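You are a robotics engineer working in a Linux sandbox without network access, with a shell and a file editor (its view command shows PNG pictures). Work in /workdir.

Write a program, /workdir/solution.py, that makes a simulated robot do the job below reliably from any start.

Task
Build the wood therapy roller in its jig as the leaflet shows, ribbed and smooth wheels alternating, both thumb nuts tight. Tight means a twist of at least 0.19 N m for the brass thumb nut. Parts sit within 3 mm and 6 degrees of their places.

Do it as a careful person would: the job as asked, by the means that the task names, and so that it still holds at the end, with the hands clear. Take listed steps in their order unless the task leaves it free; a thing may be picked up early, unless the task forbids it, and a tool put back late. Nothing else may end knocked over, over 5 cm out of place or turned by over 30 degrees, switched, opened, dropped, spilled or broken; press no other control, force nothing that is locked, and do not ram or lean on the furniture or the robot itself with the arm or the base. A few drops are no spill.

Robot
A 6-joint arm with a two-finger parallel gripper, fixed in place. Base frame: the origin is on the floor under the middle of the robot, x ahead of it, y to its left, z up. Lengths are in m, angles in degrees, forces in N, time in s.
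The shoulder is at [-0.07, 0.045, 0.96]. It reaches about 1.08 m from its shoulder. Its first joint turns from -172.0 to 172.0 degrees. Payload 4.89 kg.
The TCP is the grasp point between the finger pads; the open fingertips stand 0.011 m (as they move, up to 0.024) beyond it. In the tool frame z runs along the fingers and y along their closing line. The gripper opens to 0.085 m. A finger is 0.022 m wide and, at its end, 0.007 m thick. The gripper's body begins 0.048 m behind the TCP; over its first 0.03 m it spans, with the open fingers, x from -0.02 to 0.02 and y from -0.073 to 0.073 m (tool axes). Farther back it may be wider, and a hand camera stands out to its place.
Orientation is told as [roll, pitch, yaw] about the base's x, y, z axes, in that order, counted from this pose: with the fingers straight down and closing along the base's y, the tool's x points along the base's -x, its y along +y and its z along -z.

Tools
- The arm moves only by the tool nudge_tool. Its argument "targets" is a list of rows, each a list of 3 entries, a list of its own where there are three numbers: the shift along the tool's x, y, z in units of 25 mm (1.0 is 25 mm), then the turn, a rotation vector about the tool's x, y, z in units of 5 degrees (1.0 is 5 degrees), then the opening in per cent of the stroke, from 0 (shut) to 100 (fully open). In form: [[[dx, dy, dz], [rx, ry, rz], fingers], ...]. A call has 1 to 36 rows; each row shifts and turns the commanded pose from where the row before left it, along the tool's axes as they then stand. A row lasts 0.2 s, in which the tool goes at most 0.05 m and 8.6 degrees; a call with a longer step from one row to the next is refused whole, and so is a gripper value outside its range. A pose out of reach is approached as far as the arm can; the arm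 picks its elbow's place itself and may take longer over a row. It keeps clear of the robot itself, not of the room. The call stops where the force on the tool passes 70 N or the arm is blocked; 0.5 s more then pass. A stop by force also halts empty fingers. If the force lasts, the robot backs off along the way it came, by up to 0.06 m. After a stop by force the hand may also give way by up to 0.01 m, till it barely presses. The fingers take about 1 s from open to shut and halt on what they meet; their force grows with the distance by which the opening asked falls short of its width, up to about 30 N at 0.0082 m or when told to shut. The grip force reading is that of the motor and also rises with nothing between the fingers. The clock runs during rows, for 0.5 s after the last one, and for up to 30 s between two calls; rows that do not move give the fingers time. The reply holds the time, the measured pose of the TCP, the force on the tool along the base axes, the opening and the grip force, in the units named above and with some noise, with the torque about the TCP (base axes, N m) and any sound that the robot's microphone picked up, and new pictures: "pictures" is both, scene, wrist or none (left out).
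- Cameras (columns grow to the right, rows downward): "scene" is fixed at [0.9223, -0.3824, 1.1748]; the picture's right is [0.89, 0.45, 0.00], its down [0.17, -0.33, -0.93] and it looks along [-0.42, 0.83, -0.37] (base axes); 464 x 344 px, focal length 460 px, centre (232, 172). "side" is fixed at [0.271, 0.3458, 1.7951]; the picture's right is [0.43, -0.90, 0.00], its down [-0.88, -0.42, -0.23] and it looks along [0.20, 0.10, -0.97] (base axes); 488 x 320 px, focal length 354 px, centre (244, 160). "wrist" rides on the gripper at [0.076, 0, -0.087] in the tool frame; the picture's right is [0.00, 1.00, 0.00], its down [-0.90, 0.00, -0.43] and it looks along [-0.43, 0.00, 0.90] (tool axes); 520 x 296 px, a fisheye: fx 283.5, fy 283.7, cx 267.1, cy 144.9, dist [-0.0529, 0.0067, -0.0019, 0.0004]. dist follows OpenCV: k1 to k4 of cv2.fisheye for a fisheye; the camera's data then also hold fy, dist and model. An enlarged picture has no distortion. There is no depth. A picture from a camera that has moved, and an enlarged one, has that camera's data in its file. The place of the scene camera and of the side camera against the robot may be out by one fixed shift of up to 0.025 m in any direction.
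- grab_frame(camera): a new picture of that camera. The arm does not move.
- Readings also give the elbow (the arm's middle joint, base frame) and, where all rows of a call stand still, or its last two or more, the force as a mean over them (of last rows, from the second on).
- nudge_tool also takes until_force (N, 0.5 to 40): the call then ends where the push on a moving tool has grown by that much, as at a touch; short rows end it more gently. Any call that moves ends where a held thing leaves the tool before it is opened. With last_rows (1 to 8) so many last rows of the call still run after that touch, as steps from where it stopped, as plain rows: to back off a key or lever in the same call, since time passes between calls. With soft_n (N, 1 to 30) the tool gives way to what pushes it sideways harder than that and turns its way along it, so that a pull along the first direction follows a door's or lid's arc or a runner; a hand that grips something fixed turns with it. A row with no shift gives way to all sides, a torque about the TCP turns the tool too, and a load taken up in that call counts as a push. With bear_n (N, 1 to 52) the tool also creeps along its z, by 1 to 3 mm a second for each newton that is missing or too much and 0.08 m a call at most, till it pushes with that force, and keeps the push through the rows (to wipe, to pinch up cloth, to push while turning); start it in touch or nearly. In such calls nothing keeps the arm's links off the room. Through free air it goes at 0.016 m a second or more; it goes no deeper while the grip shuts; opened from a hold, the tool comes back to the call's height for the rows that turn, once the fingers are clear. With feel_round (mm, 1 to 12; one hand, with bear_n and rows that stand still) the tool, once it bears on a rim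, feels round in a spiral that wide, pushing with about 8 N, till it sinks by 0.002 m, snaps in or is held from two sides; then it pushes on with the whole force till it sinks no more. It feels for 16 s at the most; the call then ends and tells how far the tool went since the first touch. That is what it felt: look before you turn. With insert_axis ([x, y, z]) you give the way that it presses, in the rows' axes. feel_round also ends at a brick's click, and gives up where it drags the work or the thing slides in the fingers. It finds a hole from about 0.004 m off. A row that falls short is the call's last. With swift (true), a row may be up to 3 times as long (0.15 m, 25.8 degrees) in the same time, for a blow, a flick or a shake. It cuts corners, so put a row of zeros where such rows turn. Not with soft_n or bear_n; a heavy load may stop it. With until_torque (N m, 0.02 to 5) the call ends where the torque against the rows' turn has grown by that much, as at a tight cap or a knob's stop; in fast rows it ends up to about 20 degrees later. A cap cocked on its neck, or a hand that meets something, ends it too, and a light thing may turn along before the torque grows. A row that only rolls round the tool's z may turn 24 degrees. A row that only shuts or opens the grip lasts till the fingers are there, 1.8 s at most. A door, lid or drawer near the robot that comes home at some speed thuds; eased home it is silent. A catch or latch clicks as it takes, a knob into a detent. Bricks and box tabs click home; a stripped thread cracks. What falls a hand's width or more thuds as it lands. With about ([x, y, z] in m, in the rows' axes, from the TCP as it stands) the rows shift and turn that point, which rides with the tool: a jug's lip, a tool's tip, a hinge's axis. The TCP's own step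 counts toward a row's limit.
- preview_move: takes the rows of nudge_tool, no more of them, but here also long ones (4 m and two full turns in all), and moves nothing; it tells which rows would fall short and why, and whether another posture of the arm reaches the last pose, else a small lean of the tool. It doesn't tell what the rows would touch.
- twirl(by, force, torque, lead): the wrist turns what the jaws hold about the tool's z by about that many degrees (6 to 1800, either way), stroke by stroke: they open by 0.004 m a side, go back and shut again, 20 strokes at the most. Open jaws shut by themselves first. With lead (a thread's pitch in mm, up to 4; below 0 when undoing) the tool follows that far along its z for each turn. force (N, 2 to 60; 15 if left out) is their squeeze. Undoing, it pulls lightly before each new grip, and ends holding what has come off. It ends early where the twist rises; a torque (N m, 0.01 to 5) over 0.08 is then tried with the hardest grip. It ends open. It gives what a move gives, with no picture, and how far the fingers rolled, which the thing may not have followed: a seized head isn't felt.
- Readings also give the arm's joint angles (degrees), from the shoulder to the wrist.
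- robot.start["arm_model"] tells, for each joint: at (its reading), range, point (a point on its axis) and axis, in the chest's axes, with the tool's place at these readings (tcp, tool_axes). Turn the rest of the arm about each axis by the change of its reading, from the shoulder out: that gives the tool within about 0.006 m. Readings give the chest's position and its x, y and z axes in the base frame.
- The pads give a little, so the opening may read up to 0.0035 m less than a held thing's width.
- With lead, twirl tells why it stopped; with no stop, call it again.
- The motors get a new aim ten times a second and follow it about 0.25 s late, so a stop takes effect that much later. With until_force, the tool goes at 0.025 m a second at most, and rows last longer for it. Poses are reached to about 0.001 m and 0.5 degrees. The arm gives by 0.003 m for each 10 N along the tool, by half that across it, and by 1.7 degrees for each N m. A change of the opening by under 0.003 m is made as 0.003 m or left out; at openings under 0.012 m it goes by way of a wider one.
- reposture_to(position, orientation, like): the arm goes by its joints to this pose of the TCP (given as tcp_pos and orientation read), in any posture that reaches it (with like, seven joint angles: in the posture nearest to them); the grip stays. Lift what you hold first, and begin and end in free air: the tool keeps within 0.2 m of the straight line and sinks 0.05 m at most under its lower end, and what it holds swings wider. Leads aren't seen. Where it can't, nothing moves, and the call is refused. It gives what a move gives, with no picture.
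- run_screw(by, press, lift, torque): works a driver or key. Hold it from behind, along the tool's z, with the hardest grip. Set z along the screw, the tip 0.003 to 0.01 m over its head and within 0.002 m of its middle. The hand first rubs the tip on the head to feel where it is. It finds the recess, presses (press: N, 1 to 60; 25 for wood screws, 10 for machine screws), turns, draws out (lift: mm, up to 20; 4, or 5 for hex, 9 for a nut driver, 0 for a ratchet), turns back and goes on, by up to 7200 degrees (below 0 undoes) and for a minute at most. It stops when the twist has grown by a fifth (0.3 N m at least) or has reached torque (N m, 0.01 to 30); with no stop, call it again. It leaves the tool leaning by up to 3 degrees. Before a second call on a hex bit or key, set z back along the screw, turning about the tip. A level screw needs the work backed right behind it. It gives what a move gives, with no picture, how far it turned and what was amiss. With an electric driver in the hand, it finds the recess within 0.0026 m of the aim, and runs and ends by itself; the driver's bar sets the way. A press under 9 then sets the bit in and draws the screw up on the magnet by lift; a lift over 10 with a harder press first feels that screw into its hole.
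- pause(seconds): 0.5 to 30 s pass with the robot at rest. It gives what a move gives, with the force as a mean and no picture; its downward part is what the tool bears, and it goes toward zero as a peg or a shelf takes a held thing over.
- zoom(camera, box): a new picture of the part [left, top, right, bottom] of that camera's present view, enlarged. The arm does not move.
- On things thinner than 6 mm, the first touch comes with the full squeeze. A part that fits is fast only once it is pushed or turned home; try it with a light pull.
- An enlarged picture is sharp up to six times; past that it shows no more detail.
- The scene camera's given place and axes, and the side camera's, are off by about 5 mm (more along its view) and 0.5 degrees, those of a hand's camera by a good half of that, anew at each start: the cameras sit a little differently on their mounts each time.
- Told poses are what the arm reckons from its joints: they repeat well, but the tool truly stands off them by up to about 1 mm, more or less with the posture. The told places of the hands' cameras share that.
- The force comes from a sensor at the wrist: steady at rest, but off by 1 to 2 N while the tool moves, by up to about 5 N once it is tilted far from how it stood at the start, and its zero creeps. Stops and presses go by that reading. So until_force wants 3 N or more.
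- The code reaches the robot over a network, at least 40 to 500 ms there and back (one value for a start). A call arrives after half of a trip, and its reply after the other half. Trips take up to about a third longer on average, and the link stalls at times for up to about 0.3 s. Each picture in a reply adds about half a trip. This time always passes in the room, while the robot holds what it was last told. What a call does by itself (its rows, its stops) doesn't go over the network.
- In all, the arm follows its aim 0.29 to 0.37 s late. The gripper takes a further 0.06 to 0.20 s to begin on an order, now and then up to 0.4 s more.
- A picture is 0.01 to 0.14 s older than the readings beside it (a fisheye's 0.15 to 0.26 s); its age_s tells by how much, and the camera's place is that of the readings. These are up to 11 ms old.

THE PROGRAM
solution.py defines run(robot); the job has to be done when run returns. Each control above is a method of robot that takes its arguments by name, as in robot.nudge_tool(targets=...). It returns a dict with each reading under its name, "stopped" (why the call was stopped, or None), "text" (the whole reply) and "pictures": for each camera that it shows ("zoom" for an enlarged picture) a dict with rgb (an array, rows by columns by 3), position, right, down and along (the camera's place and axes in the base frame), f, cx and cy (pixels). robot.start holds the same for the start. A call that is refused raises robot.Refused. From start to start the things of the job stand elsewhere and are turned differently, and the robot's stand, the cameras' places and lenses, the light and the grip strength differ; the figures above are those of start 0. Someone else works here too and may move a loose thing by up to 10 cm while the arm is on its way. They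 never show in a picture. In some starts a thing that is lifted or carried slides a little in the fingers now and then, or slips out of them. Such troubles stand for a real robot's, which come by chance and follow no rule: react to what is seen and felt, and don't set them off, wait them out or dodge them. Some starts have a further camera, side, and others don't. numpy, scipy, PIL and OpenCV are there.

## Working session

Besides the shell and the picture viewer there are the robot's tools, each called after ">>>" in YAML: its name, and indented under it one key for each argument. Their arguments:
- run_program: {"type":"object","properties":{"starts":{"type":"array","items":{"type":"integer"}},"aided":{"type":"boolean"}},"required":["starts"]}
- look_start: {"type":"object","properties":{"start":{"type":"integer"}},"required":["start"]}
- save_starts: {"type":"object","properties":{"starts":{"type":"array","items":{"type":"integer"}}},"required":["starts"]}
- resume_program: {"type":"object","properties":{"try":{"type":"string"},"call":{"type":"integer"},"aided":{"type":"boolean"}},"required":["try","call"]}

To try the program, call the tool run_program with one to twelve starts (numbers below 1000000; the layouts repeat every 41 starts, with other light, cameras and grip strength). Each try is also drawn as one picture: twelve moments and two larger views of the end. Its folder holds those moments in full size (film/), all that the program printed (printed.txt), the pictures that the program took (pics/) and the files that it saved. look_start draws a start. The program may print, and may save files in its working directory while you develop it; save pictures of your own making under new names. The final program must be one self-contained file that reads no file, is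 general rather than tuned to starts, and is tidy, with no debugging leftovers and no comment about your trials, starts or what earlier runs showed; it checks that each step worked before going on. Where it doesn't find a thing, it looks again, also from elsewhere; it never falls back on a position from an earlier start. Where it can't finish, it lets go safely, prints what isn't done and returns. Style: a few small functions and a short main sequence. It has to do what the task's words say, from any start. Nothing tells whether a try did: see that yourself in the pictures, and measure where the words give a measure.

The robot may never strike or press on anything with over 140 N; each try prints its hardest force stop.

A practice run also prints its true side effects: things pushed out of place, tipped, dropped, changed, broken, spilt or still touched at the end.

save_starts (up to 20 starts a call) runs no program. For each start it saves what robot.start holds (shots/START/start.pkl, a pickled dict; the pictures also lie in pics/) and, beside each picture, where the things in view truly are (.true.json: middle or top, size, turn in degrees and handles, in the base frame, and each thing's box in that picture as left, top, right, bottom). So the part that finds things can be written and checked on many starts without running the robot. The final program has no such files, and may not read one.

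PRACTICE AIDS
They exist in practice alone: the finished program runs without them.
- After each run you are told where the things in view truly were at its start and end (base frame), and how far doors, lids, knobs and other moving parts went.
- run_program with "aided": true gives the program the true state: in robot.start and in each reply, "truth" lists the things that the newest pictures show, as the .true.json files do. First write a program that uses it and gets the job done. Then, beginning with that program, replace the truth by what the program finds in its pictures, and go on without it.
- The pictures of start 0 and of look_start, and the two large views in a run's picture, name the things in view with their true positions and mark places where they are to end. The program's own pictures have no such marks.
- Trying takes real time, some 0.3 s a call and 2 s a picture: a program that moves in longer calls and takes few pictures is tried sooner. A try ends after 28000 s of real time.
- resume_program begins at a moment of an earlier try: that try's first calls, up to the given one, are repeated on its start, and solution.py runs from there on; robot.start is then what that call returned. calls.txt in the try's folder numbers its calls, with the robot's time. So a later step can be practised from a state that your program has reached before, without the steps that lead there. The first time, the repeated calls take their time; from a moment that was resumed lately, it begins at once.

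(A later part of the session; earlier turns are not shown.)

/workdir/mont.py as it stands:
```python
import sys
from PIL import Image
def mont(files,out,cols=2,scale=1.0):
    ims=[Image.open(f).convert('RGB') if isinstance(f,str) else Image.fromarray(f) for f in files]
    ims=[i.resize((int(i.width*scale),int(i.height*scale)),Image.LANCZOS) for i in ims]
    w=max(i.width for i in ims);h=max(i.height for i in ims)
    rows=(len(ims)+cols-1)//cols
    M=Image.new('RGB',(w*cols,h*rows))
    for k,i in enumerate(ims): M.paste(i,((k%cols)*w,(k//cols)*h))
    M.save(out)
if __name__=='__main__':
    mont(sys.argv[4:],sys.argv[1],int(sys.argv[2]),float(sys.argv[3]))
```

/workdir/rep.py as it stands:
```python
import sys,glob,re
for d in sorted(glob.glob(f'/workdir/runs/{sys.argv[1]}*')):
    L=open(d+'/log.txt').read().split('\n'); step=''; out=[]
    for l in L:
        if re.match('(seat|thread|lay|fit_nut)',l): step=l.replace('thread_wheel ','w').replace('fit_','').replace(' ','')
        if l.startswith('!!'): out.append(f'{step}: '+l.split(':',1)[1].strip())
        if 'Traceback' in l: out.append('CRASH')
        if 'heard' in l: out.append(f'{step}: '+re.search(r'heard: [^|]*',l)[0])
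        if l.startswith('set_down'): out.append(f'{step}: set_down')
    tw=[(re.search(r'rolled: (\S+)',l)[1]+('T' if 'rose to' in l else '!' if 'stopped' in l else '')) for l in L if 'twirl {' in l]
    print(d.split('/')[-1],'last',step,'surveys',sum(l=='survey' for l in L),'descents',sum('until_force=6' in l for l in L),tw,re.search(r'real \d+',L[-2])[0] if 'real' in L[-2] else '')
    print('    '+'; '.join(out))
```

```bash
cd /workdir && cat src/d_arm* src/e_job*
```

```text
# ---------------------------------------------------------------- the arm

CLEAR = 0.92        # with the TCP this high, the hand and what it carries pass over the rods
STROKE = 0.085


def hand(position, yaw, lean=0.0):
    """A pose of the tool: fingers down, leaning toward the heading yaw, the camera behind them."""
    return changed(placed(position, yaw), [0, 0, 0, 0, np.radians(180 - lean), 0])


class Arm:
    """Moves the tool between poses and takes pictures; held is a carried part's pose in the tool."""

    def __init__(self, robot):
        self.robot, self.opening, self.mounting = robot, STROKE, np.zeros(6)
        self.held, self.held_width = None, 0.0
        self.read(robot.start)
        self.pivot = np.array([*robot.start["arm_model"]["point"][0][:2], 0.0])
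        self.lens = robot.start["pictures"]["wrist"]
        self.eye = inv(self.tool) @ camera_pose(self.lens)

    def read(self, reply):
        self.reply, self.width = reply, reply["grip_width"]
        self.tool = placed(reply["tcp_pos"])
        self.tool[:3, :3] = Rotation.from_euler("xyz", reply["orientation"], degrees=True).as_matrix() * [-1, 1, -1]
        if self.held is not None and self.width < self.held_width - 0.007:
            self.held = None
            raise Failed("it slipped out of the fingers")

    def azimuth(self, pose):
        x, y, _ = pose[:3, 3] - self.pivot
        return np.degrees(np.arctan2(y, x))

    def distance(self, pose):
        return norm((pose[:3, 3] - self.pivot)[:2])

    def outward(self, pose, by):
        return placed(by * heading(self.azimuth(pose))) @ pose

    def row(self, shift=(0, 0, 0), turn=(0, 0, 0)):
        return [[float(v) / 0.025 for v in shift], [float(v) / 5 for v in turn], 100 * self.opening / STROKE]

    def path(self, start, goal, step=0.04, turn=7.5):
        """Rows from pose to pose that begin and end gently and keep the last joint within its range."""
        yaws = [nearest(yaw_of(pose) + 180, self.azimuth(pose) - 9) for pose in (start, goal)]
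        leans = Rotation.from_matrix([(placed(0, -yaw) @ pose)[:3, :3] for yaw, pose in zip(yaws, (start, goal))])
        shift = goal[:3, 3] - start[:3, 3]
        angle = abs(yaws[1] - yaws[0]) + np.degrees((leans[0].inv() * leans[1]).magnitude())
        count = int(np.ceil(max(norm(shift) / step, angle / turn, 0.1)))
        shares = [1.0] if count == 1 else [*(np.arange(count) + 0.5) / count, 1.0]
        rows, last = [], start
        for share, lean in zip(shares, Slerp([0, 1], leans)(shares).as_matrix()):
            pose = placed(start[:3, 3] + share * shift, yaws[0] + share * (yaws[1] - yaws[0]))
            pose[:3, :3] = pose[:3, :3] @ lean
            delta, last = inv(last) @ pose, pose
            rows.append(self.row(delta[:3, 3], Rotation.from_matrix(delta[:3, :3]).as_rotvec(degrees=True)))
        return rows

    def reaches(self, pose):
        if self.distance(pose) < 0.85:
            return True
        rows = self.path(self.tool, self.outward(pose, -0.1), 1, 90)
        rows += self.path(self.outward(pose, -0.1), self.outward(pose, 0.002), 1, 90)
        return "every row is in reach" in self.robot.preview_move(targets=rows)["text"]

    def leaning(self, pose):
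        """The pose, leaned outward about the fingertips as far as it takes to be within reach."""
        tips = placed(carry(pose, [0, 0, 0.024]), self.azimuth(pose))
        for lean in (0, 1.5, 3, 5, 8, 12, 18):
            leaned = changed(tips, [0, 0, 0, 0, -np.radians(lean), 0]) @ inv(tips) @ pose
            if self.reaches(leaned):
                return leaned
        raise Failed("a place is out of reach")

    def move(self, *goals, step=0.04, **options):
        """Goes through these poses; tells whether it got there without a stop."""
        rows = [row for start, goal in zip((self.tool, *goals), goals) for row in self.path(start, goal, step)]
        rows.append(self.row())
        for first in range(0, len(rows), 36):
            self.read(self.robot.nudge_tool(targets=rows[first:first + 36], **options))
            if self.reply["stopped"]:
                return False
        return True

    def ease(self, goal, force=5):
        """Goes slowly and stops at a touch; tells whether it got there."""
        return self.move(goal, step=0.01, until_force=force)

    def above(self, pose):
        """The pose drawn back along the fingers until they are clear of everything."""
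        return self.leaning(changed(pose, [0, 0, max(CLEAR - pose[2, 3], 0) / pose[2, 2], 0, 0, 0]))

    def travel(self, goal, opening=None):
        """Goes up, across and down; empty fingers take the opening once they are up."""
        way = [self.above(goal), goal] if goal[2, 3] < CLEAR else [goal]
        arrived = self.tool[2, 3] > CLEAR - 0.005 or self.move(self.above(self.tool))
        self.opening = self.opening if opening is None else opening
        if not (arrived and self.move(*way)):
            raise Failed("the arm met something on its way")

    def grip(self, opening):
        self.held, self.opening = None, min(opening, STROKE)
        self.read(self.robot.nudge_tool(targets=[self.row()]))

    def shot(self, reply):
        picture = next(iter(reply["pictures"].values()))
        return Shot(picture, self.mounting, camera_pose(picture) @ inv(self.eye), self.width)

    def snap(self):
        return self.shot(self.robot.grab_frame(camera="wrist"))

    def zoom(self, point, radius):
        camera = changed(self.tool @ self.eye, self.mounting)
        size = np.array(self.lens["rgb"].shape[1::-1])
        middle = np.clip(project(self.lens, camera, point), 20, size - 20)
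        half = min(self.lens["f"] * radius / norm(point - camera[:3, 3]), 145)
        box = np.clip([middle - half, middle + half], 0, size).astype(int).ravel().tolist()
        return self.shot(self.robot.zoom(camera="wrist", box=box))

    def view(self, point, radius, yaw, height=CLEAR, angle=18):
        """Goes to look down at a point, at this angle from the vertical, and takes a close picture."""
        back = (height - self.eye[2, 3] - point[2]) * np.tan(np.radians(angle)) - self.eye[0, 3]
        place = [point[0], point[1], height] - back * heading(yaw)
        pose = hand(place, yaw)
        while not self.reaches(pose):
            pose = self.outward(pose, -0.015)
        self.travel(pose, STROKE)
        return self.zoom(point, radius)


# ---------------------------------------------------------------- finding parts

@dataclass(frozen=True)
class Kind:
    name: str
    coarse: object      # its shape for a search from afar
    shape: object       # its shape from close by
    middle: float       # the height that a close picture of it is aimed at
    radius: float       # how much such a picture has to show
    width: float        # between the fingers
    hold: float         # where the pads press, above its underside
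    beyond: float       # how far the fingertips reach past that
    round: bool = True


FRAME = Kind("frame", wooden_base_shape, frame_shape, 0.04, 0.125, 0.060, 0.092, 0.014, round=False)
BAR = Kind("side bar", bar_shape, bar_shape, BAR_HEIGHT, 0.125, BAR_WIDTH, 0.007, 0.0045, round=False)
RIBBED = Kind("ribbed wheel", wheel_shape, bore_shape, WHEEL_HEIGHT, 0.06, 0.0432, 0.010, 0.006)
SMOOTH = Kind("smooth wheel", wheel_shape, smooth_shape, WHEEL_HEIGHT, 0.06, 0.0428, 0.010, 0.006)
NUT = Kind("thumb nut", nut_shape, nut_shape, NUT_HEIGHT, 0.05, 0.0255, 0.0075, 0.005)

AREA = (0.65, 0.45), 0.5        # the middle and half the side of the square that is searched
FLAT = 0.05, 0.05               # the spread in tilt of a part that lies on its underside


class Cell:
    """The arm and what is known about the bench."""

    def __init__(self, robot):
        self.arm = Arm(robot)
        self.views, self.stock, self.surveys = [], {}, 0
        self.jig = self.frame = None
        self.wooden = 0.0       # the warmth of colour that tells wood from a tray in this light
        self.origin = None      # where the part that was taken last lay
        self.spots = []         # places within easy reach that parts have been taken from
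        self.blocked = []       # where the camera was each time the hand could not come down


def survey(cell):
    """Takes new pictures of the whole bench, each time from somewhat different places."""
    arm = cell.arm
    shift = (0, 8, -8)[cell.surveys % 3]
    stations = sorted([(60, 0.54), (48, 0.70), (30, 0.54), (18, 0.68)], reverse=arm.azimuth(arm.tool) > 40)
    cell.views, cell.stock, cell.surveys = [], {}, cell.surveys + 1
    for azimuth, distance in stations:
        arm.travel(hand(arm.pivot + distance * heading(azimuth + shift) + 1.08 * UP, azimuth + shift), STROKE)
        cell.views.append(arm.snap())


def over_jig(cell, point, margin=0.0):
    x, y, _ = carry(inv(cell.jig), point)
    return abs(x) < 0.11 + margin and abs(y) < 0.025 + margin


def rim_colours(jig, shot):
    rim = carry(jig, [[x, y, JIG_RIM] for x in np.linspace(-0.1, 0.1, 21) for y in (-0.027, 0.027)])
    return shot.colour_at(rim)[shot.sees(rim)]


def ways_round(kind, pose):
    return [pose, pose @ placed(0, 180)] if kind is FRAME else [pose]


def candidates(cell, kind, doubt):
    """Where the survey shows this kind of part, the best place first; with doubt, less clear ones too."""
    views = cell.views
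    if kind.round:
        step = 0.001 if kind is NUT else 0.0015
        found = scan(views, kind.coarse, TRAY - 0.001, *AREA, step, count=16, apart=0.018)
    else:
        found = scan(views, kind.coarse, TRAY, *AREA, 0.002, range(0, 180, 2), 5, 0.02)
        found = [best_fit(views, kind.shape, ways_round(kind, pose), (4, 4, 2, *FLAT, 2), 0.005)[::-1]
                 for _, pose in found]
        found.sort(key=lambda item: -item[0])
    least = (0.6 if kind.coarse is wheel_shape else 0.5) - 0.05 * doubt
    poses = [pose for score, pose in found
             if score > least and cell.arm.distance(pose) < 1.1 and not over_jig(cell, pose[:3, 3])]
    if kind.coarse is not wheel_shape:
        return poses[:2 + doubt]
    poses = [pose for pose in poses if doubt > 1 or (paleness(views, pose) > 4.92) == (kind is RIBBED)]
    return poses if doubt else sorted(poses, key=cell.arm.distance)


def match(kind, shot, guess):
    """The part's pose in a close picture, near a guess; None if it is not there."""
    if kind.round:
        found = scan([shot], kind.shape, guess[2, 3], guess[:2, 3], 0.036, 0.0008 if kind is SMOOTH else 0.0004)
        pose, quality = best_fit([shot], kind.shape, [guess, *(p for _, p in found)], (2, 2, 2, *FLAT, 0.01), 0.002)
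    else:
        pose, quality = best_fit([shot], kind.shape, ways_round(kind, guess), (4, 4, 2, *FLAT, 2), 0.005)
    return pose if quality > (0.6 if kind is NUT else 0.5) else None


def inspect(cell, kind, guess):
    """Looks closely from above; gives the part's pose and the picture, or None if it is not there."""
    arm = cell.arm
    height, angle = (CLEAR, 12) if kind.round else (CLEAR + 0.04, 22)
    shot = arm.view(carry(guess, kind.middle * UP), kind.radius, grip_yaws(arm, kind, guess)[0], height, angle)
    pose = match(kind, shot, guess)
    if pose is None or kind.coarse is wheel_shape and (ribbing([shot], pose) > 0.05) != (kind is RIBBED):
        return None
    if kind.round:      # the colour of the ground round it tells its height
        ground = shot.colour_at(ring(pose, kind.middle / 2, kind.width / 2 + 0.008))
        pose[2, 3] = BENCH if np.median(warmth(ground)) > cell.wooden else TRAY
        pose, _ = fit([shot], kind.shape, pose, (3, 3, 0.1, *FLAT, 0.01))
    return pose, shot


def locate(cell, kind):
    for doubt in (0, 0, 0, 1, 2):
        if kind not in cell.stock:
            cell.stock[kind] = candidates(cell, kind, doubt)
        while cell.stock[kind]:
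            found = inspect(cell, kind, cell.stock[kind][0])
            if found:
                return found
            cell.stock[kind].pop(0)
        survey(cell)
    raise Hopeless(f"no {kind.name} is to be seen")


def find_jig(cell):
    """Finds the jig; the first time, the camera's mounting and colours are calibrated on it too."""
    arm = cell.arm
    for _ in range(3):
        survey(cell)
        for _, guess in scan(cell.views, jig_shape, BENCH, *AREA, 0.002, range(0, 180, 2), 2):
            middle, ahead = carry(guess, JIG_RIM * UP), arm.azimuth(guess)
            shots = [arm.view(middle, 0.13, ahead + turn, height) for turn, height in ((-90, CLEAR), (0, 0.96), (90, CLEAR))]
            mounting = np.zeros(6) if cell.jig is None else None
            pose, quality = fit(cell.views + shots, jig_shape, guess, (5, 5, 0.01, 0.01, 0.01, 3), 0.008, mounting)
            if quality > 0.45:
                if cell.jig is None:
                    arm.mounting = mounting
                    cell.wooden = np.median(warmth(np.vstack([rim_colours(pose, shot) for shot in shots]))) + 0.135
                cell.jig = pose
                return
    raise Hopeless("the jig is not to be seen")


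def jig_in_place(cell, shot):
    return fit([shot], jig_shape, cell.jig, (0.7, 0.7, 0.3, *FLAT, 0.3), 0.0015)[1] > 0.22


def frame_views(cell, turns=(-60, 60)):
    yaw = nearest(yaw_of(cell.jig), cell.arm.azimuth(cell.jig), 180)
    return [cell.arm.view(carry(cell.jig, 0.105 * UP), 0.11, yaw + turn, 0.98) for turn in turns]


def measure_frame(cell):
    """Measures the frame from both sides, and checks that it stands in the jig.

    The first time, its handle tells which way round it stands; later only the rods' tips show.
    """
    shape, guesses = uprights_shape, ways_round(FRAME, raised(cell.jig, JIG_FLOOR))
    if cell.frame is not None:
        shape, guesses = tips_shape, [max(guesses, key=lambda guess: guess[:3, 0] @ cell.frame[:3, 0])]
    pose, quality = best_fit(frame_views(cell), shape, guesses, (2, 2, 2, 1, 1, 1), 0.003)
    if quality < 0.4 or abs(pose[2, 3] - BENCH - JIG_FLOOR) > 0.003 or tilt_of(pose) > 2:
        raise Failed("the frame does not stand in the jig")
    cell.frame = placed([*carry(pose, 0.11 * UP)[:2], pose[2, 3]], yaw_of(pose))


# ---------------------------------------------------------------- taking and placing parts

def grip_yaws(arm, kind, pose):
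    """The yaws at which the hand can take the part, the easiest first."""
    ahead = arm.azimuth(pose)
    if kind.round:
        return sorted(ahead + np.arange(-90, 91, 10), key=lambda yaw: abs(yaw - ahead))
    return [nearest(yaw_of(pose) + 90 * (kind is FRAME), ahead, 180)]


def hindered(cell, tool):
    """Whether the gripper's body or its camera would meet the frame, or something met before."""
    body = carry(tool, [[0, 0.06, -0.05], [0, -0.06, -0.05], cell.arm.eye[:3, 3]])
    return (any(over_jig(cell, point, 0.015) for point in body)
            or any(norm(place - body[2, :2]) < 0.04 for place in cell.blocked))


def gripping(kind, pose, yaw, lean=0):
    """The pose of the tool at which its pads hold the part."""
    shift = [-0.011 * np.sin(np.radians(lean)), 0, kind.beyond - finger_length(kind.width)]
    return changed(hand(carry(pose, kind.hold * UP), yaw, lean), [*shift, 0, 0, 0])


def over_rim(kind, pose):
    """How much higher the hand has to take a part for its fingertips to pass over a tray's rim."""
    return max(TRAY_RIM + 0.001 - (pose[2, 3] + kind.hold - kind.beyond), 0)


def plan_grasp(cell, kind, pose, shot):
    """The yaw with most room for the hand, and the most upright pose of the tool that reaches."""
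    arm = cell.arm
    yaws = np.array(grip_yaws(arm, kind, pose))
    costs = astride = np.zeros(len(yaws))
    if kind.round:
        astride = off_ground([shot], pose, yaws, kind.width / 2 + np.array([0.005, 0.016]), TRAY_RIM, cell.wooden)
        costs = (clutter([shot], pose, kind.width, yaws) + 60 * astride
                 + np.abs(yaws - yaws[0]) * (0.01 if arm.distance(pose) < 0.9 else 0.1)
                 + [100 * hindered(cell, gripping(kind, pose, yaw)) for yaw in yaws])
        if pose[2, 3] < TRAY - 0.002:       # on the bench, the leaflet's stand may be in the way
            costs += 30 * sum(off_ground(cell.views, pose, yaws, (0.04, 0.08), z, cell.wooden) for z in (0.78, 0.82))
    for k in np.argsort(costs):
        for lean in range(0, 43, 6):
            tool = raised(gripping(kind, pose, yaws[k], lean), over_rim(kind, pose) * (astride[k] > 0.1))
            if arm.reaches(raised(tool, 0.05)):
                return yaws[k], tool
    raise Failed(f"the {kind.name} is out of reach")


def come_down(cell, goal, yaw):
    arm = cell.arm
    if not arm.ease(goal) and arm.tool[2, 3] > goal[2, 3] + 0.003:
        cell.blocked.append((hand(goal[:3, 3], yaw) @ arm.eye)[:2, 3])
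        raise Failed("the hand met something beside a part")


def grasp(cell, kind, pose, shot, yaw, tool):
    """Takes a part that has just been inspected, and lifts it a little."""
    arm, turn = cell.arm, 0.01 if kind.round else 1
    arm.travel(arm.above(raised(tool, 0.05)), kind.width + 0.014)
    come_down(cell, raised(tool, 0.05), yaw)
    closer = arm.zoom(carry(pose, kind.middle * UP), kind.radius)
    seen = match(kind, closer, pose)
    if seen is None or norm(seen[:3, 3] - pose[:3, 3]) > 0.006:
        raise Failed(f"the {kind.name} has been moved")
    seen, _ = fit([shot, closer], kind.shape, pose, (3, 3, 0.1 if kind.round else 3, *FLAT, turn))
    tool = placed(seen[:3, 3] - pose[:3, 3]) @ tool
    come_down(cell, raised(tool, 0.015), yaw)
    come_down(cell, tool, yaw)
    arm.grip(0)
    if 0.0018 < arm.width - kind.width < 0.008:     # a tray's rim is between the fingers too
        arm.grip(kind.width + 0.014)
        arm.ease(raised(tool, over_rim(kind, pose)))
        arm.grip(0)
    if not -0.005 < arm.width - kind.width < 0.0018:
        raise Failed(f"the fingers missed the {kind.name}")
    cell.origin = placed(seen[:3, 3], yaw) if kind.round else seen
    arm.held, arm.held_width = inv(arm.tool) @ cell.origin, arm.width
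    arm.held[1, 3] = 0
    measure_held(arm, kind, (1, 1, 0.2, *FLAT, turn))
    arm.move(raised(arm.tool, 0.03), step=0.015)


def measure_held(arm, kind, spread, slides=(0,)):
    """Measures how the part sits in the fingers, and tells how far along them it has slid."""
    shot = arm.zoom(carry(arm.tool @ arm.held, kind.middle * UP), 0.04 if kind.round else kind.radius)
    known = shot.tool @ arm.held
    pose, _ = best_fit([shot], kind.shape, [raised(known, slide) for slide in slides], spread, 0.003)
    arm.held = inv(shot.tool) @ pose
    return abs(pose[2, 3] - known[2, 3])


def release(arm):
    arm.grip(arm.held_width + 0.013)
    arm.move(raised(arm.tool, 0.025), arm.above(raised(arm.tool, 0.025)))


def set_down(arm, pose):
    arm.travel(raised(pose, 0.03) @ inv(arm.held))
    arm.ease(raised(pose, -0.006) @ inv(arm.held))
    release(arm)


def fetch(cell, kind):
    """Takes a part. A round one that only a leaning hand reaches is brought nearer and taken again."""
    arm = cell.arm
    for _ in range(3):
        pose, shot = locate(cell, kind)
        yaw, tool = plan_grasp(cell, kind, pose, shot)
        if not kind.round or tool[2, 2] < -0.999:
            grasp(cell, kind, pose, shot, yaw, tool)
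            if arm.distance(pose) < 0.87:
                cell.spots.append(placed(cell.origin[:3, 3], arm.azimuth(pose)))
            return
        survey(cell)
        spot = min(cell.spots, key=lambda spot: clutter(cell.views, spot, 0.03, (0, 60, 120)).sum()
                   + 10 * norm(spot[:3, 3] - pose[:3, 3]))
        cell.stock[kind] = [spot, pose]
        grasp(cell, kind, pose, shot, yaw, tool)
        set_down(arm, spot)
    raise Failed(f"the {kind.name} cannot be brought within reach")


def facing_out(arm, target):
    """The target, turned end for end if the hand comes to it more easily that way."""
    tool = target @ inv(arm.held)
    return target if abs(nearest(yaw_of(tool) + 180 - arm.azimuth(tool), 0)) <= 90 else target @ placed(0, 180)


def lower(cell, kind, target, entry, step=0.002):
    """Lowers the held part into its place, which it meets at the height entry above it.

    Where it lands on an edge, it is lifted and tried a step to the side.
    """
    arm = cell.arm
    target = facing_out(arm, target)

    def aim(height, aside=0):
        return arm.leaning(target @ placed(aside + height * UP) @ inv(arm.held))

    arm.travel(aim(entry + 0.02))
    if kind is not BAR and not jig_in_place(cell, arm.snap()):      # the bar hides the jig
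        raise Failed("the jig has been moved")
    spread = (0.05, 1, 5, *FLAT, 0.01) if kind.round else (4, 4, 6, 2, 2, 2)
    for aside in [0, 0, *(step * heading(yaw) for yaw in (90, 270, 0, 180, 45, 225, 135, 315))]:
        if measure_held(arm, kind, spread, (0, -0.004, 0.004)) > (0.0024 if kind is NUT else 0.006):
            raise Failed(f"the {kind.name} has slid in the fingers")
        for _ in range(3):
            arm.ease(aim(entry + 0.004, aside))
            if norm((carry(inv(target), (arm.tool @ arm.held)[:3, 3]) - aside)[:2]) < min(step / 2, 0.0006):
                break
        arm.ease(aim(-0.003, aside), 6)
        if (arm.tool @ arm.held)[2, 3] < target[2, 3] + max(0.003, entry - 0.024):
            return
        arm.move(raised(arm.tool, 0.004))
    raise Failed(f"the {kind.name} does not go into its place")


def bring(cell, kind, *place):
    """Fetches a part and lowers it. One that slips out over the jig may well fall into its place."""
    fetch(cell, kind)
    try:
        lower(cell, kind, *place)
    except Failed:
        if cell.arm.held is not None or not over_jig(cell, cell.arm.tool[:3, 3]):
            raise
    cell.stock[kind].pop(0)


# ---------------------------------------------------------------- the steps

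def seat_frame(cell):
    bring(cell, FRAME, raised(cell.jig, JIG_FLOOR), JIG_RIM - JIG_FLOOR, 0.001)
    release(cell.arm)
    measure_frame(cell)


def wheel_on_top(cell, shot, kind, seat):
    """Whether the top of a stack is a wheel of this kind's shade, judged against the jig's white rim."""
    shade = paleness([shot], seat) - np.percentile(rim_colours(cell.jig, shot).mean(-1), 70)
    covered = (warmth(shot.colour_at(ring(seat, 0.019, 0.017))) > cell.wooden).mean()
    return shade > -0.9 and covered > 0.88 if kind is RIBBED else shade < -0.65


def thread_wheel(cell, layer, rod):
    arm, kind = cell.arm, RIBBED if (layer + rod) % 2 else SMOOTH
    height = BAR_HEIGHT + layer * WHEEL_HEIGHT
    lowest = max(height, ROD_TOP[rod] - 0.062)      # any lower, and the rod would meet the gripper's body
    bring(cell, kind, cell.frame @ placed([ROD_X[rod], 0, lowest]), ROD_TOP[rod] - lowest)
    release(arm)
    shot = arm.zoom(carry(cell.frame, 0.1 * UP), 0.11)
    frame, quality = fit([shot], tips_shape, cell.frame, (1, 1, 0.1, *FLAT, 0.4), 0.0015)
    cell.frame = frame if quality > 0.4 else cell.frame
    seat = cell.frame @ placed([ROD_X[rod], 0, height])
    if not (wheel_on_top(cell, shot, kind, seat) or any(wheel_on_top(cell, s, kind, seat) for s in frame_views(cell))):
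        raise Failed(f"the {kind.name} is not on its rod")


def lay_bar(cell):
    seat = raised(cell.frame, HANDLE_TOP)
    bring(cell, BAR, seat, ROD_TOP[0] - HANDLE_TOP)
    release(cell.arm)
    bar, quality = fit(frame_views(cell), bar_shape, seat, (2, 2, 3, 1, 1, 1), 0.004)
    if quality < 0.3 or bar[2, 3] > seat[2, 3] + 0.003:
        raise Failed("the side bar does not lie on the rods")


def run_down(arm, stud):
    """Turns the nut that sits on the stud until it is tight on the side bar."""
    seat, tight = raised(stud, HANDLE_TOP + BAR_HEIGHT), False
    arm.held = None
    for _ in range(9):
        shot = arm.zoom(carry(seat, NUT_HEIGHT * UP), 0.04)
        guesses = [raised(seat, height) for height in (0, 0.004, 0.008)]
        nut, quality = best_fit([shot], nut_shape, guesses, (0.3, 0.5, 3, *FLAT, 0.01), 0.002)
        if quality < 0.45:
            raise Failed("the thumb nut is not on its stud")
        if tight and nut[2, 3] < seat[2, 3] + 0.0035:
            return
        arm.read(arm.robot.twirl(by=1800, force=15, torque=0.3, lead=1.0))
        tight = "rose to the torque" in arm.reply["text"]
    raise Hopeless("a thumb nut does not get tight")


def fit_nut(cell, rod):
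    arm = cell.arm
    stud = cell.frame @ placed([ROD_X[rod], 0, 0])
    shots = [arm.view(carry(stud, ROD_TOP[rod] * UP), 0.03, arm.azimuth(stud) + turn) for turn in (70, -70)]
    stud, quality = fit(shots, stud_shape, stud, (2, 2, 0.5, *FLAT, 0.01), 0.002)
    if quality < 0.4:
        raise Failed("a stud is not where it was")
    start = raised(stud, ROD_TOP[rod] - 0.006)
    bring(cell, NUT, start, 0.006, 0.0008)
    if arm.held is None:
        arm.grip(NUT.width + 0.014)
        arm.ease(arm.leaning(gripping(NUT, start, yaw_of(arm.tool) + 180)))
    run_down(arm, stud)
    release(arm)


def let_go(cell):
    """Puts what is held back where it lay, and draws the hand up."""
    arm = cell.arm
    if arm.held is not None:
        set_down(arm, cell.origin)
    else:
        arm.grip(max(arm.opening, arm.width + 0.013))
        arm.move(arm.above(arm.tool))


def recover(cell):
    """Frees the hand, and looks again where everything is."""
    let_go(cell)
    if jig_in_place(cell, cell.arm.view(carry(cell.jig, JIG_RIM * UP), 0.13, cell.arm.azimuth(cell.jig), 0.96)):
        survey(cell)
    else:
        find_jig(cell)
    if cell.frame is not None:
        measure_frame(cell)


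def attempt(cell, step, *arguments):
    for tried in range(7):
        try:
            if tried:
                recover(cell)
            return step(cell, *arguments)
        except Failed as trouble:
            reason = trouble
    raise Hopeless(reason)


def run(robot):
    cell = Cell(robot)
    steps = [("the frame in the jig", seat_frame),
             *((f"wheel {layer + 1} on rod {rod}", thread_wheel, layer, rod) for layer in range(4) for rod in (1, 2, 3)),
             ("the side bar", lay_bar), ("the first thumb nut", fit_nut, 0), ("the second thumb nut", fit_nut, 3)]
    try:
        find_jig(cell)
        while steps:
            attempt(cell, *steps[0][1:])
            steps.pop(0)
    except Exception as trouble:        # whatever it is, the hand has to let go safely
        print(f"Stopped, because {trouble}. Not done: {', '.join(step[0] for step in steps)}.")
        with suppress(Failed, robot.Refused):
            let_go(cell)
    with suppress(Failed, robot.Refused):
        cell.arm.move(cell.arm.outward(raised(cell.arm.tool, 0.12), -0.1))
```

```bash
cd /workdir && ls runs | tail -20; python rep.py 017; ls runs/017_start56; cat x4.py; cat devhook.py
```

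```text
015_start14
015_start15
015_start16
015_start17
015_start18
015_start19
016_start43
016_start44
016_start45
016_start46
016_start47
016_start48
016_start49
016_start50
016_start51
016_start59
017_start45
017_start50
017_start56
017_start60
017_start45 last nut3 surveys 3 descents 2 ['1050.0', '900.0', '253.0T', '1050.0', '900.0', '631.0T'] real 1986
    nut0: heard: thud; nut0: the thumb nut is not on its stud
017_start50 last nut3 surveys 2 descents 1 ['1030.0', '900.0', '252.0T', '1030.0', '900.0', '656.0T'] real 1868
    w02: heard: thud; w11: heard: thud; w13: the fingers missed the smooth wheel
017_start56 last nut3 surveys 12 descents 12 ['1110.0', '900.0', '181.0T'] real 1416
    seat_frame: the frame does not go into its place; seat_frame: set_down; w03: the ribbed wheel has been moved; w12: heard: thud; nut0: heard: thud; nut0: the thumb nut is not on its stud; nut3: the thumb nut is not on its stud; nut3: no thumb nut is to be seen
017_start60 last nut3 surveys 3 descents 2 ['1050.0', '900.0', '275.0T', '1050.0', '900.0', '672.0T'] real 1948
    w02: heard: thud; w03: the ribbed wheel has been moved; w11: heard: thud; w12: heard: thud; lay_bar: it slipped out of the fingers
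calls.txt
film
film.png
log.txt
meta.pkl
pics
printed.txt
solution.py

_mh=measure_held; _seen=set(); _at=attempt; _step=[None]
def attempt(cell,step,*a):
    _step[0]=(step,a); return _at(cell,step,*a)
def measure_held(arm,kind,spread,slides=(0,)):
    if len(slides)>1 and _step[0] not in _seen:
        _seen.add(_step[0]); log('TEST DROP',kind.name)
        arm.opening=arm.width+0.006; arm.robot.nudge_tool(targets=[arm.row()]); arm.opening=0
        arm.read(arm.robot.nudge_tool(targets=[arm.row()]))
    return _mh(arm,kind,spread,slides)


# ================= development hooks
import pickle, time, traceback, inspect as _inspect
np.set_printoptions(precision=2,suppress=True,linewidth=200)
_L=open('log.txt','w'); _FITS=[]; _T={'n':0,'truth':[]}
def log(*a): print(*a,file=_L,flush=True)
def _p(p): return '[%.1f %.1f %.1f y%.1f t%.1f]'%(*(p[:3,3]*1e3),yaw_of(p),tilt_of(p))
class _Robot:
    def __init__(s,r): s._r=r; s.start=r.start; s.Refused=r.Refused
    def __getattr__(s,name):
        def f(**k):
            t0=time.time(); r=getattr(s._r,name)(**k); _T['n']+=1; _T[name]=_T.get(name,0)+time.time()-t0; _T['#'+name]=_T.get('#'+name,0)+1
            if r.get('truth') and r.get('pictures'): _T['truth']=r['truth']
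            for p in (r.get('pictures') or {}).values(): p['n']=_T['n']
            if name=='nudge_tool':
                log('    #%d t%.0f rows%d g%.0f %s -> %s %s w%.1f F%s %s'%(_T['n'],r['clock'],len(k['targets']),k['targets'][-1][2],' '.join(f'{a}={b}' for a,b in k.items() if a!='targets'),(np.array(r['tcp_pos'])*1e3).round(1),r['orientation'],r['grip_width']*1e3,r['force'],(r['stopped'] or '')[:150]),*[l for l in r['text'].split('\n') if any(w in l for w in('sound','heard','short','felt','feel'))])
            elif name in('twirl','pause'): log('    #%d'%_T['n'],name,k,' | '.join(l for l in r['text'].split('\n') if not l.startswith(('chest','elbow','joint'))))
            return r
        return f
def _near(p):
    if not _T['truth']: return ''
    t=min(_T['truth'],key=lambda t:norm(np.array(t['centre'][:2])-p[:2,3])+abs(t['foot_top_z'][0]-p[2,3]))
    return 'true %s d=%s dz=%.1f yaw%.0f tilt%.0f'%(t['name'],((p[:2,3]-t['centre'][:2])*1e3).round(1),(p[2,3]-t['foot_top_z'][0])*1e3,t['yaw'],t['tilt'])
_fit=fit
def fit(shots,shape,pose,spread,reach=0.003,mounting=None):
    p,q=_fit(shots,shape,pose,spread,reach,mounting)
    who=_inspect.stack(0)[1].function
    who=[f.function for f in _inspect.stack(0)[1:7] if f.function[0]!='<' and f.function!='best_fit'][0]
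    if who not in('candidates',):
        d=inv(pose)@p
        log('  fit',who,shape.__name__,[s.lens['n'] for s in shots],_p(p),'q%.2f'%q,'step',(d[:3,3]*1e3).round(1),_near(p),*([] if mounting is None else [mounting[:3]*1e3,np.degrees(mounting[3:])]))
        _FITS.append(dict(who=who,shape=shape.__name__,n=[s.lens['n'] for s in shots],prior=pose,spread=spread,reach=reach,pose=p,q=q,truth=_T['truth']))
    return p,q
_SHOTS={}
_init=Shot.__init__
def _shot(s,picture,mounting,tool,width):
    _init(s,picture,mounting,tool,width); _SHOTS[picture['n']]=dict({k:v for k,v in picture.items() if k!='rgb'},tool=tool,width=width,mounting=mounting.copy())
Shot.__init__=_shot
def _wrap(name,show=None):
    f=globals().get(name)
    if f is None: return
    def g(*a,**k):
        if not show: log(name,*[getattr(x,'name',x) for x in a if isinstance(x,(int,Kind))])
        try: r=f(*a,**k)
        except (Failed,Hopeless) as e: log('!! FAILED in',name,':',e); raise
        if show: log('  ',name,show(r))
        return r
    globals()[name]=g
for _n in 'survey find_jig seat_frame thread_wheel lay_bar fit_nut set_down recover'.split(): _wrap(_n)
_wrap('ribbing',lambda r:'%.3f'%r); _wrap('wheel_on_top',lambda r:r)
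_wrap('candidates',lambda r:[(round(p[0,3]*1e3),round(p[1,3]*1e3)) for p in r])
_pal=paleness
def paleness(shots,w):
    r=_pal(shots,w)
    if len(shots)==1: log('   paleness %.2f'%r)
    return r
_run=run
def run(robot):
    t=time.time()
    try: _run(_Robot(robot))
    except Exception: log(traceback.format_exc()); print(traceback.format_exc()[-600:])
    log({k:round(v) for k,v in _T.items() if k!='truth'},'cpu',time.process_time(),'real',time.time()-t)
    pickle.dump((_SHOTS,_FITS),open('meta.pkl','wb'))
```

```bash
cd /workdir && awk '/fit_nut 3/{f=1} f' runs/017_start56/log.txt | cut -c1-220 | head -150; ls runs/017_start56/film; cat dev.py
```

```text
fit_nut 3
    #481 t848 rows15 g100  -> [715.3 508.7 919.8] [-0.1, 0.1, 105.5] w85.2 F[0.8, -0.4, -0.7] 
    #483 t852 rows21 g100  -> [752.7 455.5 919.4] [0.1, 0.1, -34.4] w85.2 F[0.4, -0.1, -0.2] 
  fit fit_nut stud_shape [482, 484] [723.2 476.0 754.4 y78.6 t0.0] q0.77 step [ 0.7  1.2 -0.4] true ribbed pale wheel d=[ 0.2 -1. ] dz=-14.6 yaw-69 tilt0
survey
    #485 t856 rows11 g100  -> [ 671.5  297.3 1081.1] [0.3, 0.2, 26.1] w85.2 F[1.0, -0.3, 0.0] 
    #487 t858 rows7 g100  -> [ 485.2  332.7 1079.2] [-0.3, -0.2, 37.8] w85.2 F[0.6, -0.3, -0.2] 
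    #489 t860 rows9 g100  -> [ 451.7  581.  1079.8] [0.0, 0.0, 56.1] w85.2 F[0.6, -0.4, 0.6] 
    #491 t862 rows8 g100  -> [ 261.9  500.4 1080.1] [0.0, 0.1, 67.8] w85.2 F[0.6, 0.0, 0.5] 
   candidates []
survey
    #493 t865 rows6 g100  -> [ 392.7  426.  1080.1] [0.0, 0.0, 52.1] w85.2 F[0.2, 0.0, 0.0] 
    #495 t868 rows8 g100  -> [ 596.5  450.4 1079.4] [-0.1, 0.0, 40.3] w85.2 F[-0.1, -0.4, 0.5] 
    #497 t870 rows9 g100  -> [ 559.1  202.3 1079.9] [0.1, 0.2, 21.7] w85.2 F[0.8, -0.1, 0.5] 
    #499 t872 rows7 g100  -> [ 730.1  118.1 1080. ] [0.1, 0.1, 9.9] w85.2 F[0.2, -0.1, 0.3] 
   candidates [(774, 270)]
    #501 t875 rows8 g100  -> [796.5 279.3 919.4] [-0.1, -0.1, 20.9] w85.2 F[0.3, -0.1, -0.2] 
  fit match nut_shape [502] [773.9 270.1 739.7 y0.0 t0.0] q0.78 step [-0.1  0.1 -3.3] true brass thumb nut d=[-1.1 -0.9] dz=-0.3 yaw-99 tilt0
  fit match nut_shape [502] [773.9 270.1 739.7 y-0.0 t0.0] q0.78 step [ 0.7  0.1 -3.3] true brass thumb nut d=[-1.1 -0.9] dz=-0.3 yaw-99 tilt0
  fit inspect nut_shape [502] [773.9 270.1 740.0 y0.0 t0.0] q0.79 step [-0.1 -0.  -0. ] true brass thumb nut d=[-1.1 -0.9] dz=-0.0 yaw-99 tilt0
    #503 t877 rows5 g46  -> [773.8 269.6 920.6] [-0.1, -0.2, 1.0] w39.6 F[0.3, 0.0, 0.6] 
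    #504 t882 rows13 g46 until_force=5 -> [773.9 270.  816. ] [-0.1, -0.2, 0.5] w39.6 F[0.2, -0.2, 0.2] 
  fit match nut_shape [505] [774.0 270.6 741.0 y0.0 t0.0] q0.88 step [0.1 0.5 1.1] true brass thumb nut d=[-1.  -0.4] dz=1.0 yaw-99 tilt0
  fit match nut_shape [505] [774.0 270.6 741.0 y0.0 t0.0] q0.89 step [-0.7 -0.3  1. ] true brass thumb nut d=[-1.  -0.4] dz=1.0 yaw-99 tilt0
  fit grasp nut_shape [502, 505] [774.2 270.4 740.1 y0.0 t0.0] q0.70 step [0.4 0.4 0.2] true brass thumb nut d=[-0.8 -0.6] dz=0.1 yaw-99 tilt0
    #506 t885 rows6 g46 until_force=5 -> [774.1 270.7 781.1] [0.3, 0.4, 0.5] w39.6 F[0.4, -0.5, 0.6] 
    #507 t886 rows4 g46 until_force=5 -> [774.7 270.4 766.7] [-0.1, -0.2, 1.0] w39.6 F[0.5, -0.2, 0.4] 
    #508 t888 rows1 g0  -> [774.7 270.5 766.8] [-0.1, -0.2, 1.0] w25.7 F[0.7, -0.1, 1.0] 
  fit measure_held nut_shape [509] [774.4 271.1 739.9 y0.7 t0.0] q0.89 step [ 0.2  0.3 -0.2] true brass thumb nut d=[-0.6  0.1] dz=-0.1 yaw-99 tilt0
    #510 t890 rows5 g0  -> [773.7 270.6 796.7] [-0.1, -0.2, 1.0] w25.7 F[0.3, -0.2, -0.3] 
    #511 t891 rows6 g0  -> [773.5 270.7 920. ] [-0.1, -0.2, 1.0] w25.7 F[0.5, -0.3, -0.3] 
    #512 t895 rows13 g0  -> [724.3 475.9 922.5] [0.1, -0.5, 78.7] w25.7 F[0.1, -0.2, -0.4] 
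  fit jig_in_place jig_shape [513] [707.9 397.9 740.1 y78.5 t0.0] q0.42 step [-0.5  0.   0.1] true roller jig d=[-0.1 -1.1] dz=0.1 yaw79 tilt0
TEST DROP thumb nut
    #514 t896 rows1 g37  -> [724.4 476.3 922.5] [0.1, -0.5, 78.7] w31.7 F[0.3, -0.1, 0.0] 
    #515 t897 rows1 g0  -> [724.4 476.3 922.5] [0.1, -0.5, 78.7] w0.0 F[0.5, -0.2, 0.4] 
    #516 t899 rows1 g46  -> [724.4 476.3 922.5] [0.1, -0.5, 78.7] w40.1 F[0.4, 0.0, 0.4] 
    #517 t901 rows5 g46 until_force=5 -> [723.5 476.  895.3] [-0.1, 0.0, 78.7] w40.1 F[0.4, -0.3, 0.6] 
  fit run_down nut_shape [518] [723.7 476.1 861.8 y78.6 t0.0] q0.21 step [ 0.2 -0.5 -1.1] true smooth dark wheel d=[0.7 0.1] dz=32.8 yaw28 tilt0
  fit run_down nut_shape [518] [722.9 476.1 867.7 y78.6 t0.0] q0.14 step [0.  0.3 0.8] true smooth dark wheel d=[-0.1  0.1] dz=38.7 yaw28 tilt0
  fit run_down nut_shape [518] [724.3 475.7 872.5 y78.6 t0.0] q0.29 step [-0.1 -1.2  1.6] true smooth dark wheel d=[ 1.3 -0.3] dz=43.5 yaw28 tilt0
!! FAILED in fit_nut : the thumb nut is not on its stud
recover
    #519 t902 rows1 g62  -> [723.5 476.  895.3] [0.3, 0.2, 78.7] w52.8 F[0.7, -0.3, 0.4] 
    #520 t903 rows2 g62  -> [723.1 475.6 920.4] [-0.1, 0.5, 78.6] w52.8 F[0.3, -0.5, -0.1] 
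    #521 t906 rows9 g100  -> [694.8 391.  959.6] [0.0, -0.2, 31.8] w84.7 F[0.3, -0.1, 0.1] 
  fit jig_in_place jig_shape [522] [707.2 398.3 740.0 y78.6 t0.0] q0.46 step [-0.2  0.8 -0. ] true roller jig d=[-0.8 -0.7] dz=-0.0 yaw79 tilt0
survey
    #523 t908 rows8 g100  -> [ 707.   209.3 1079.5] [0.3, 0.1, 17.9] w84.7 F[0.4, -0.2, 0.2] 
    #525 t910 rows7 g100  -> [ 527.1  270.8 1080.1] [-0.3, 0.0, 30.1] w84.7 F[0.4, 0.0, -0.1] 
    #527 t912 rows9 g100  -> [ 529.2  519.8 1080.6] [0.4, 0.0, 47.9] w84.7 F[0.3, -0.6, -0.1] 
    #529 t915 rows8 g100  -> [ 329.9  467.5 1079.5] [-0.1, 0.0, 60.0] w84.7 F[0.1, -0.4, 0.3] 
    #531 t918 rows13 g100  -> [712.8 399.7 980.4] [-0.1, -0.1, 18.4] w84.7 F[0.6, -0.3, 0.1] 
    #533 t923 rows19 g100  -> [704.4 401.  979.5] [0.1, 0.0, 138.7] w84.7 F[0.3, -0.7, -0.1] 
  fit measure_frame tips_shape [532, 534] [708.0 399.2 755.0 y78.8 t0.3] q0.69 step [0.8 0.2 0. ] true roller frame d=[ 0.  -0.8] dz=0.0 yaw79 tilt0
fit_nut 3
    #535 t925 rows7 g100  -> [713.  510.5 920.7] [0.0, -0.1, 106.0] w84.7 F[0.7, -0.3, 0.2] 
    #537 t930 rows21 g100  -> [752.4 456.3 920.7] [-0.2, -0.2, -34.4] w84.7 F[0.3, 0.1, 0.2] 
  fit fit_nut stud_shape [536, 538] [723.2 475.9 754.1 y78.8 t0.0] q0.89 step [-0.3 -0.2 -1. ] true ribbed pale wheel d=[ 0.2 -1.1] dz=-14.9 yaw-69 tilt0
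   candidates []
survey
    #539 t934 rows11 g100  -> [ 670.5  298.1 1079.9] [0.3, 0.1, 26.1] w84.7 F[0.4, -0.2, -0.1] 
    #541 t936 rows7 g100  -> [ 485.7  333.  1078.9] [0.0, 0.0, 37.6] w84.7 F[0.7, -0.5, 0.1] 
    #543 t938 rows9 g100  -> [ 450.6  580.3 1080.3] [0.2, 0.0, 56.1] w84.7 F[0.8, -0.6, 0.1] 
    #545 t941 rows8 g100  -> [ 262.4  500.3 1079.2] [-0.3, -0.2, 67.9] w84.7 F[0.3, -0.7, 0.2] 
   candidates []
survey
    #547 t943 rows6 g100  -> [ 393.3  425.7 1080.6] [0.1, 0.2, 52.3] w84.7 F[0.1, -0.1, 0.2] 
    #549 t946 rows8 g100  -> [ 596.1  449.9 1080.2] [-0.1, 0.1, 39.9] w84.7 F[0.3, -0.6, 0.2] 
    #551 t948 rows9 g100  -> [ 560.6  201.9 1079.4] [0.0, -0.1, 22.1] w84.7 F[0.4, 0.4, 0.3] 
    #553 t950 rows7 g100  -> [ 729.5  117.9 1080. ] [-0.2, 0.1, 9.7] w84.7 F[0.7, -0.1, -0.2] 
   candidates []
survey
    #555 t953 rows5 g100  -> [ 706.1  210.2 1080.5] [0.1, 0.0, 18.2] w84.7 F[0.5, -0.4, 0.0] 
    #557 t955 rows7 g100  -> [ 527.5  270.  1080.3] [0.0, -0.3, 30.1] w84.7 F[0.9, 0.2, 0.3] 
    #559 t958 rows9 g100  -> [ 529.2  520.4 1079.5] [0.0, 0.3, 47.8] w84.7 F[0.5, -0.4, 0.4] 
    #561 t960 rows8 g100  -> [ 330.4  466.6 1079.6] [0.1, -0.1, 59.9] w84.7 F[0.6, -0.2, 0.1] 
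   candidates []
survey
    #563 t962 rows4 g100  -> [ 261.6  500.8 1079.6] [-0.2, 0.0, 68.4] w84.7 F[0.9, -0.2, 0.2] 
    #565 t964 rows8 g100  -> [ 452.2  579.7 1079.9] [0.0, 0.0, 56.1] w84.7 F[0.5, -0.4, 0.7] 
    #567 t967 rows9 g100  -> [ 483.7  332.7 1079.8] [0.2, 0.1, 37.8] w84.7 F[0.5, 0.3, 0.5] 
    #569 t969 rows7 g100  -> [ 671.7  297.  1080.6] [0.2, -0.4, 26.1] w84.7 F[0.5, -0.2, -0.2] 
   candidates []
survey
    #571 t972 rows7 g100  -> [ 728.2  117.8 1080.2] [-0.2, 0.2, 9.7] w84.7 F[0.5, 0.2, -0.3] 
    #573 t974 rows7 g100  -> [ 560.7  202.4 1079.9] [-0.1, -0.2, 22.1] w84.7 F[1.2, -0.3, 0.4] 
    #575 t977 rows9 g100  -> [ 596.7  450.4 1079.7] [0.1, 0.1, 40.0] w84.7 F[0.5, -0.5, 0.1] 
    #577 t979 rows8 g100  -> [ 392.4  425.1 1080.6] [-0.1, 0.1, 52.1] w84.7 F[0.9, -0.2, 0.1] 
!! FAILED in fit_nut : no thumb nut is to be seen
    #579 t980 rows1 g100  -> [ 392.7  425.1 1080.5] [0.0, 0.1, 52.0] w84.7 F[0.9, 0.0, 0.0] 
    #580 t981 rows2 g100  -> [ 392.7  425.1 1080.6] [0.0, 0.1, 52.0] w84.7 F[0.8, -0.1, 0.1] 
    #581 t983 rows6 g100  -> [ 330.8  346.1 1199.9] [0.0, 0.1, 52.0] w84.7 F[0.7, 0.0, -0.2] 
{'n': 581, 'nudge_tool': 540, '#nudge_tool': 375, 'grab_frame': 38, '#grab_frame': 65, 'zoom': 65, '#zoom': 111, 'preview_move': 3, '#preview_move': 27, 'twirl': 732, '#twirl': 3} cpu 34.953740388 real 1416.5603840351105
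00_0s.png
01_44s.png
02_78s.png
03_113s.png
04_161s.png
05_226s.png
06_282s.png
07_391s.png
08_542s.png
09_671s.png
10_853s.png
11_983s.png
import glob,pickle,time,cv2,json
exec(''.join(open(f).read() for f in sorted(glob.glob('/workdir/src/[a-z]_*.py'))))
from mont import mont
np.set_printoptions(precision=2,suppress=True,linewidth=170)
def old(s,mounting=np.zeros(6),width=0.085):
    T=np.eye(4);T[:3,3],T[:3,:3]=s['pose']; return Shot(s,mounting,T,width)
def load(run): return pickle.load(open(f'/workdir/runs/{run}/shots.pkl','rb'))
class Run:
    def __init__(s,name):
        s.dir=glob.glob(f'/workdir/runs/{name}')[0]; s.meta,s.fits=pickle.load(open(s.dir+'/meta.pkl','rb'))
    def shot(s,n):
        m=s.meta[n]; f=[p for p in sorted(glob.glob(s.dir+'/pics/*.png')) if '/000_' not in p][sorted(s.meta).index(n)]
        return Shot(dict(m,rgb=cv2.imread(f)[...,::-1].copy()),m['mounting'],m['tool'],m['width'])
def draw(shot,shape=None,pose=None):
    im=shot.lens['rgb'].copy(); 
    cs,_=cv2.findContours(shot.free.astype(np.uint8),cv2.RETR_LIST,cv2.CHAIN_APPROX_SIMPLE); cv2.drawContours(im,cs,-1,(255,255,0),1)
    if shape:
        r=shape(carry(np.linalg.inv(pose),shot.pose[:3,3]))
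        for q in shot.project(carry(pose,r[:,:3])): cv2.circle(im,(int(round(q[0]*16)),int(round(q[1]*16))),14,(0,255,0),-1,cv2.LINE_AA,4)
    return im
if __name__=='__main__':
    import sys
    R=Run(sys.argv[1]); ims=[]
    for n in map(int,sys.argv[4:]):
        F=[f for f in R.fits if n in f['n']]
        ims.append(draw(R.shot(n),globals()[F[-1]['shape']],F[-1]['pose']) if F else draw(R.shot(n)))
    mont(ims,'tmp/a.png',int(sys.argv[2]),float(sys.argv[3]))
```

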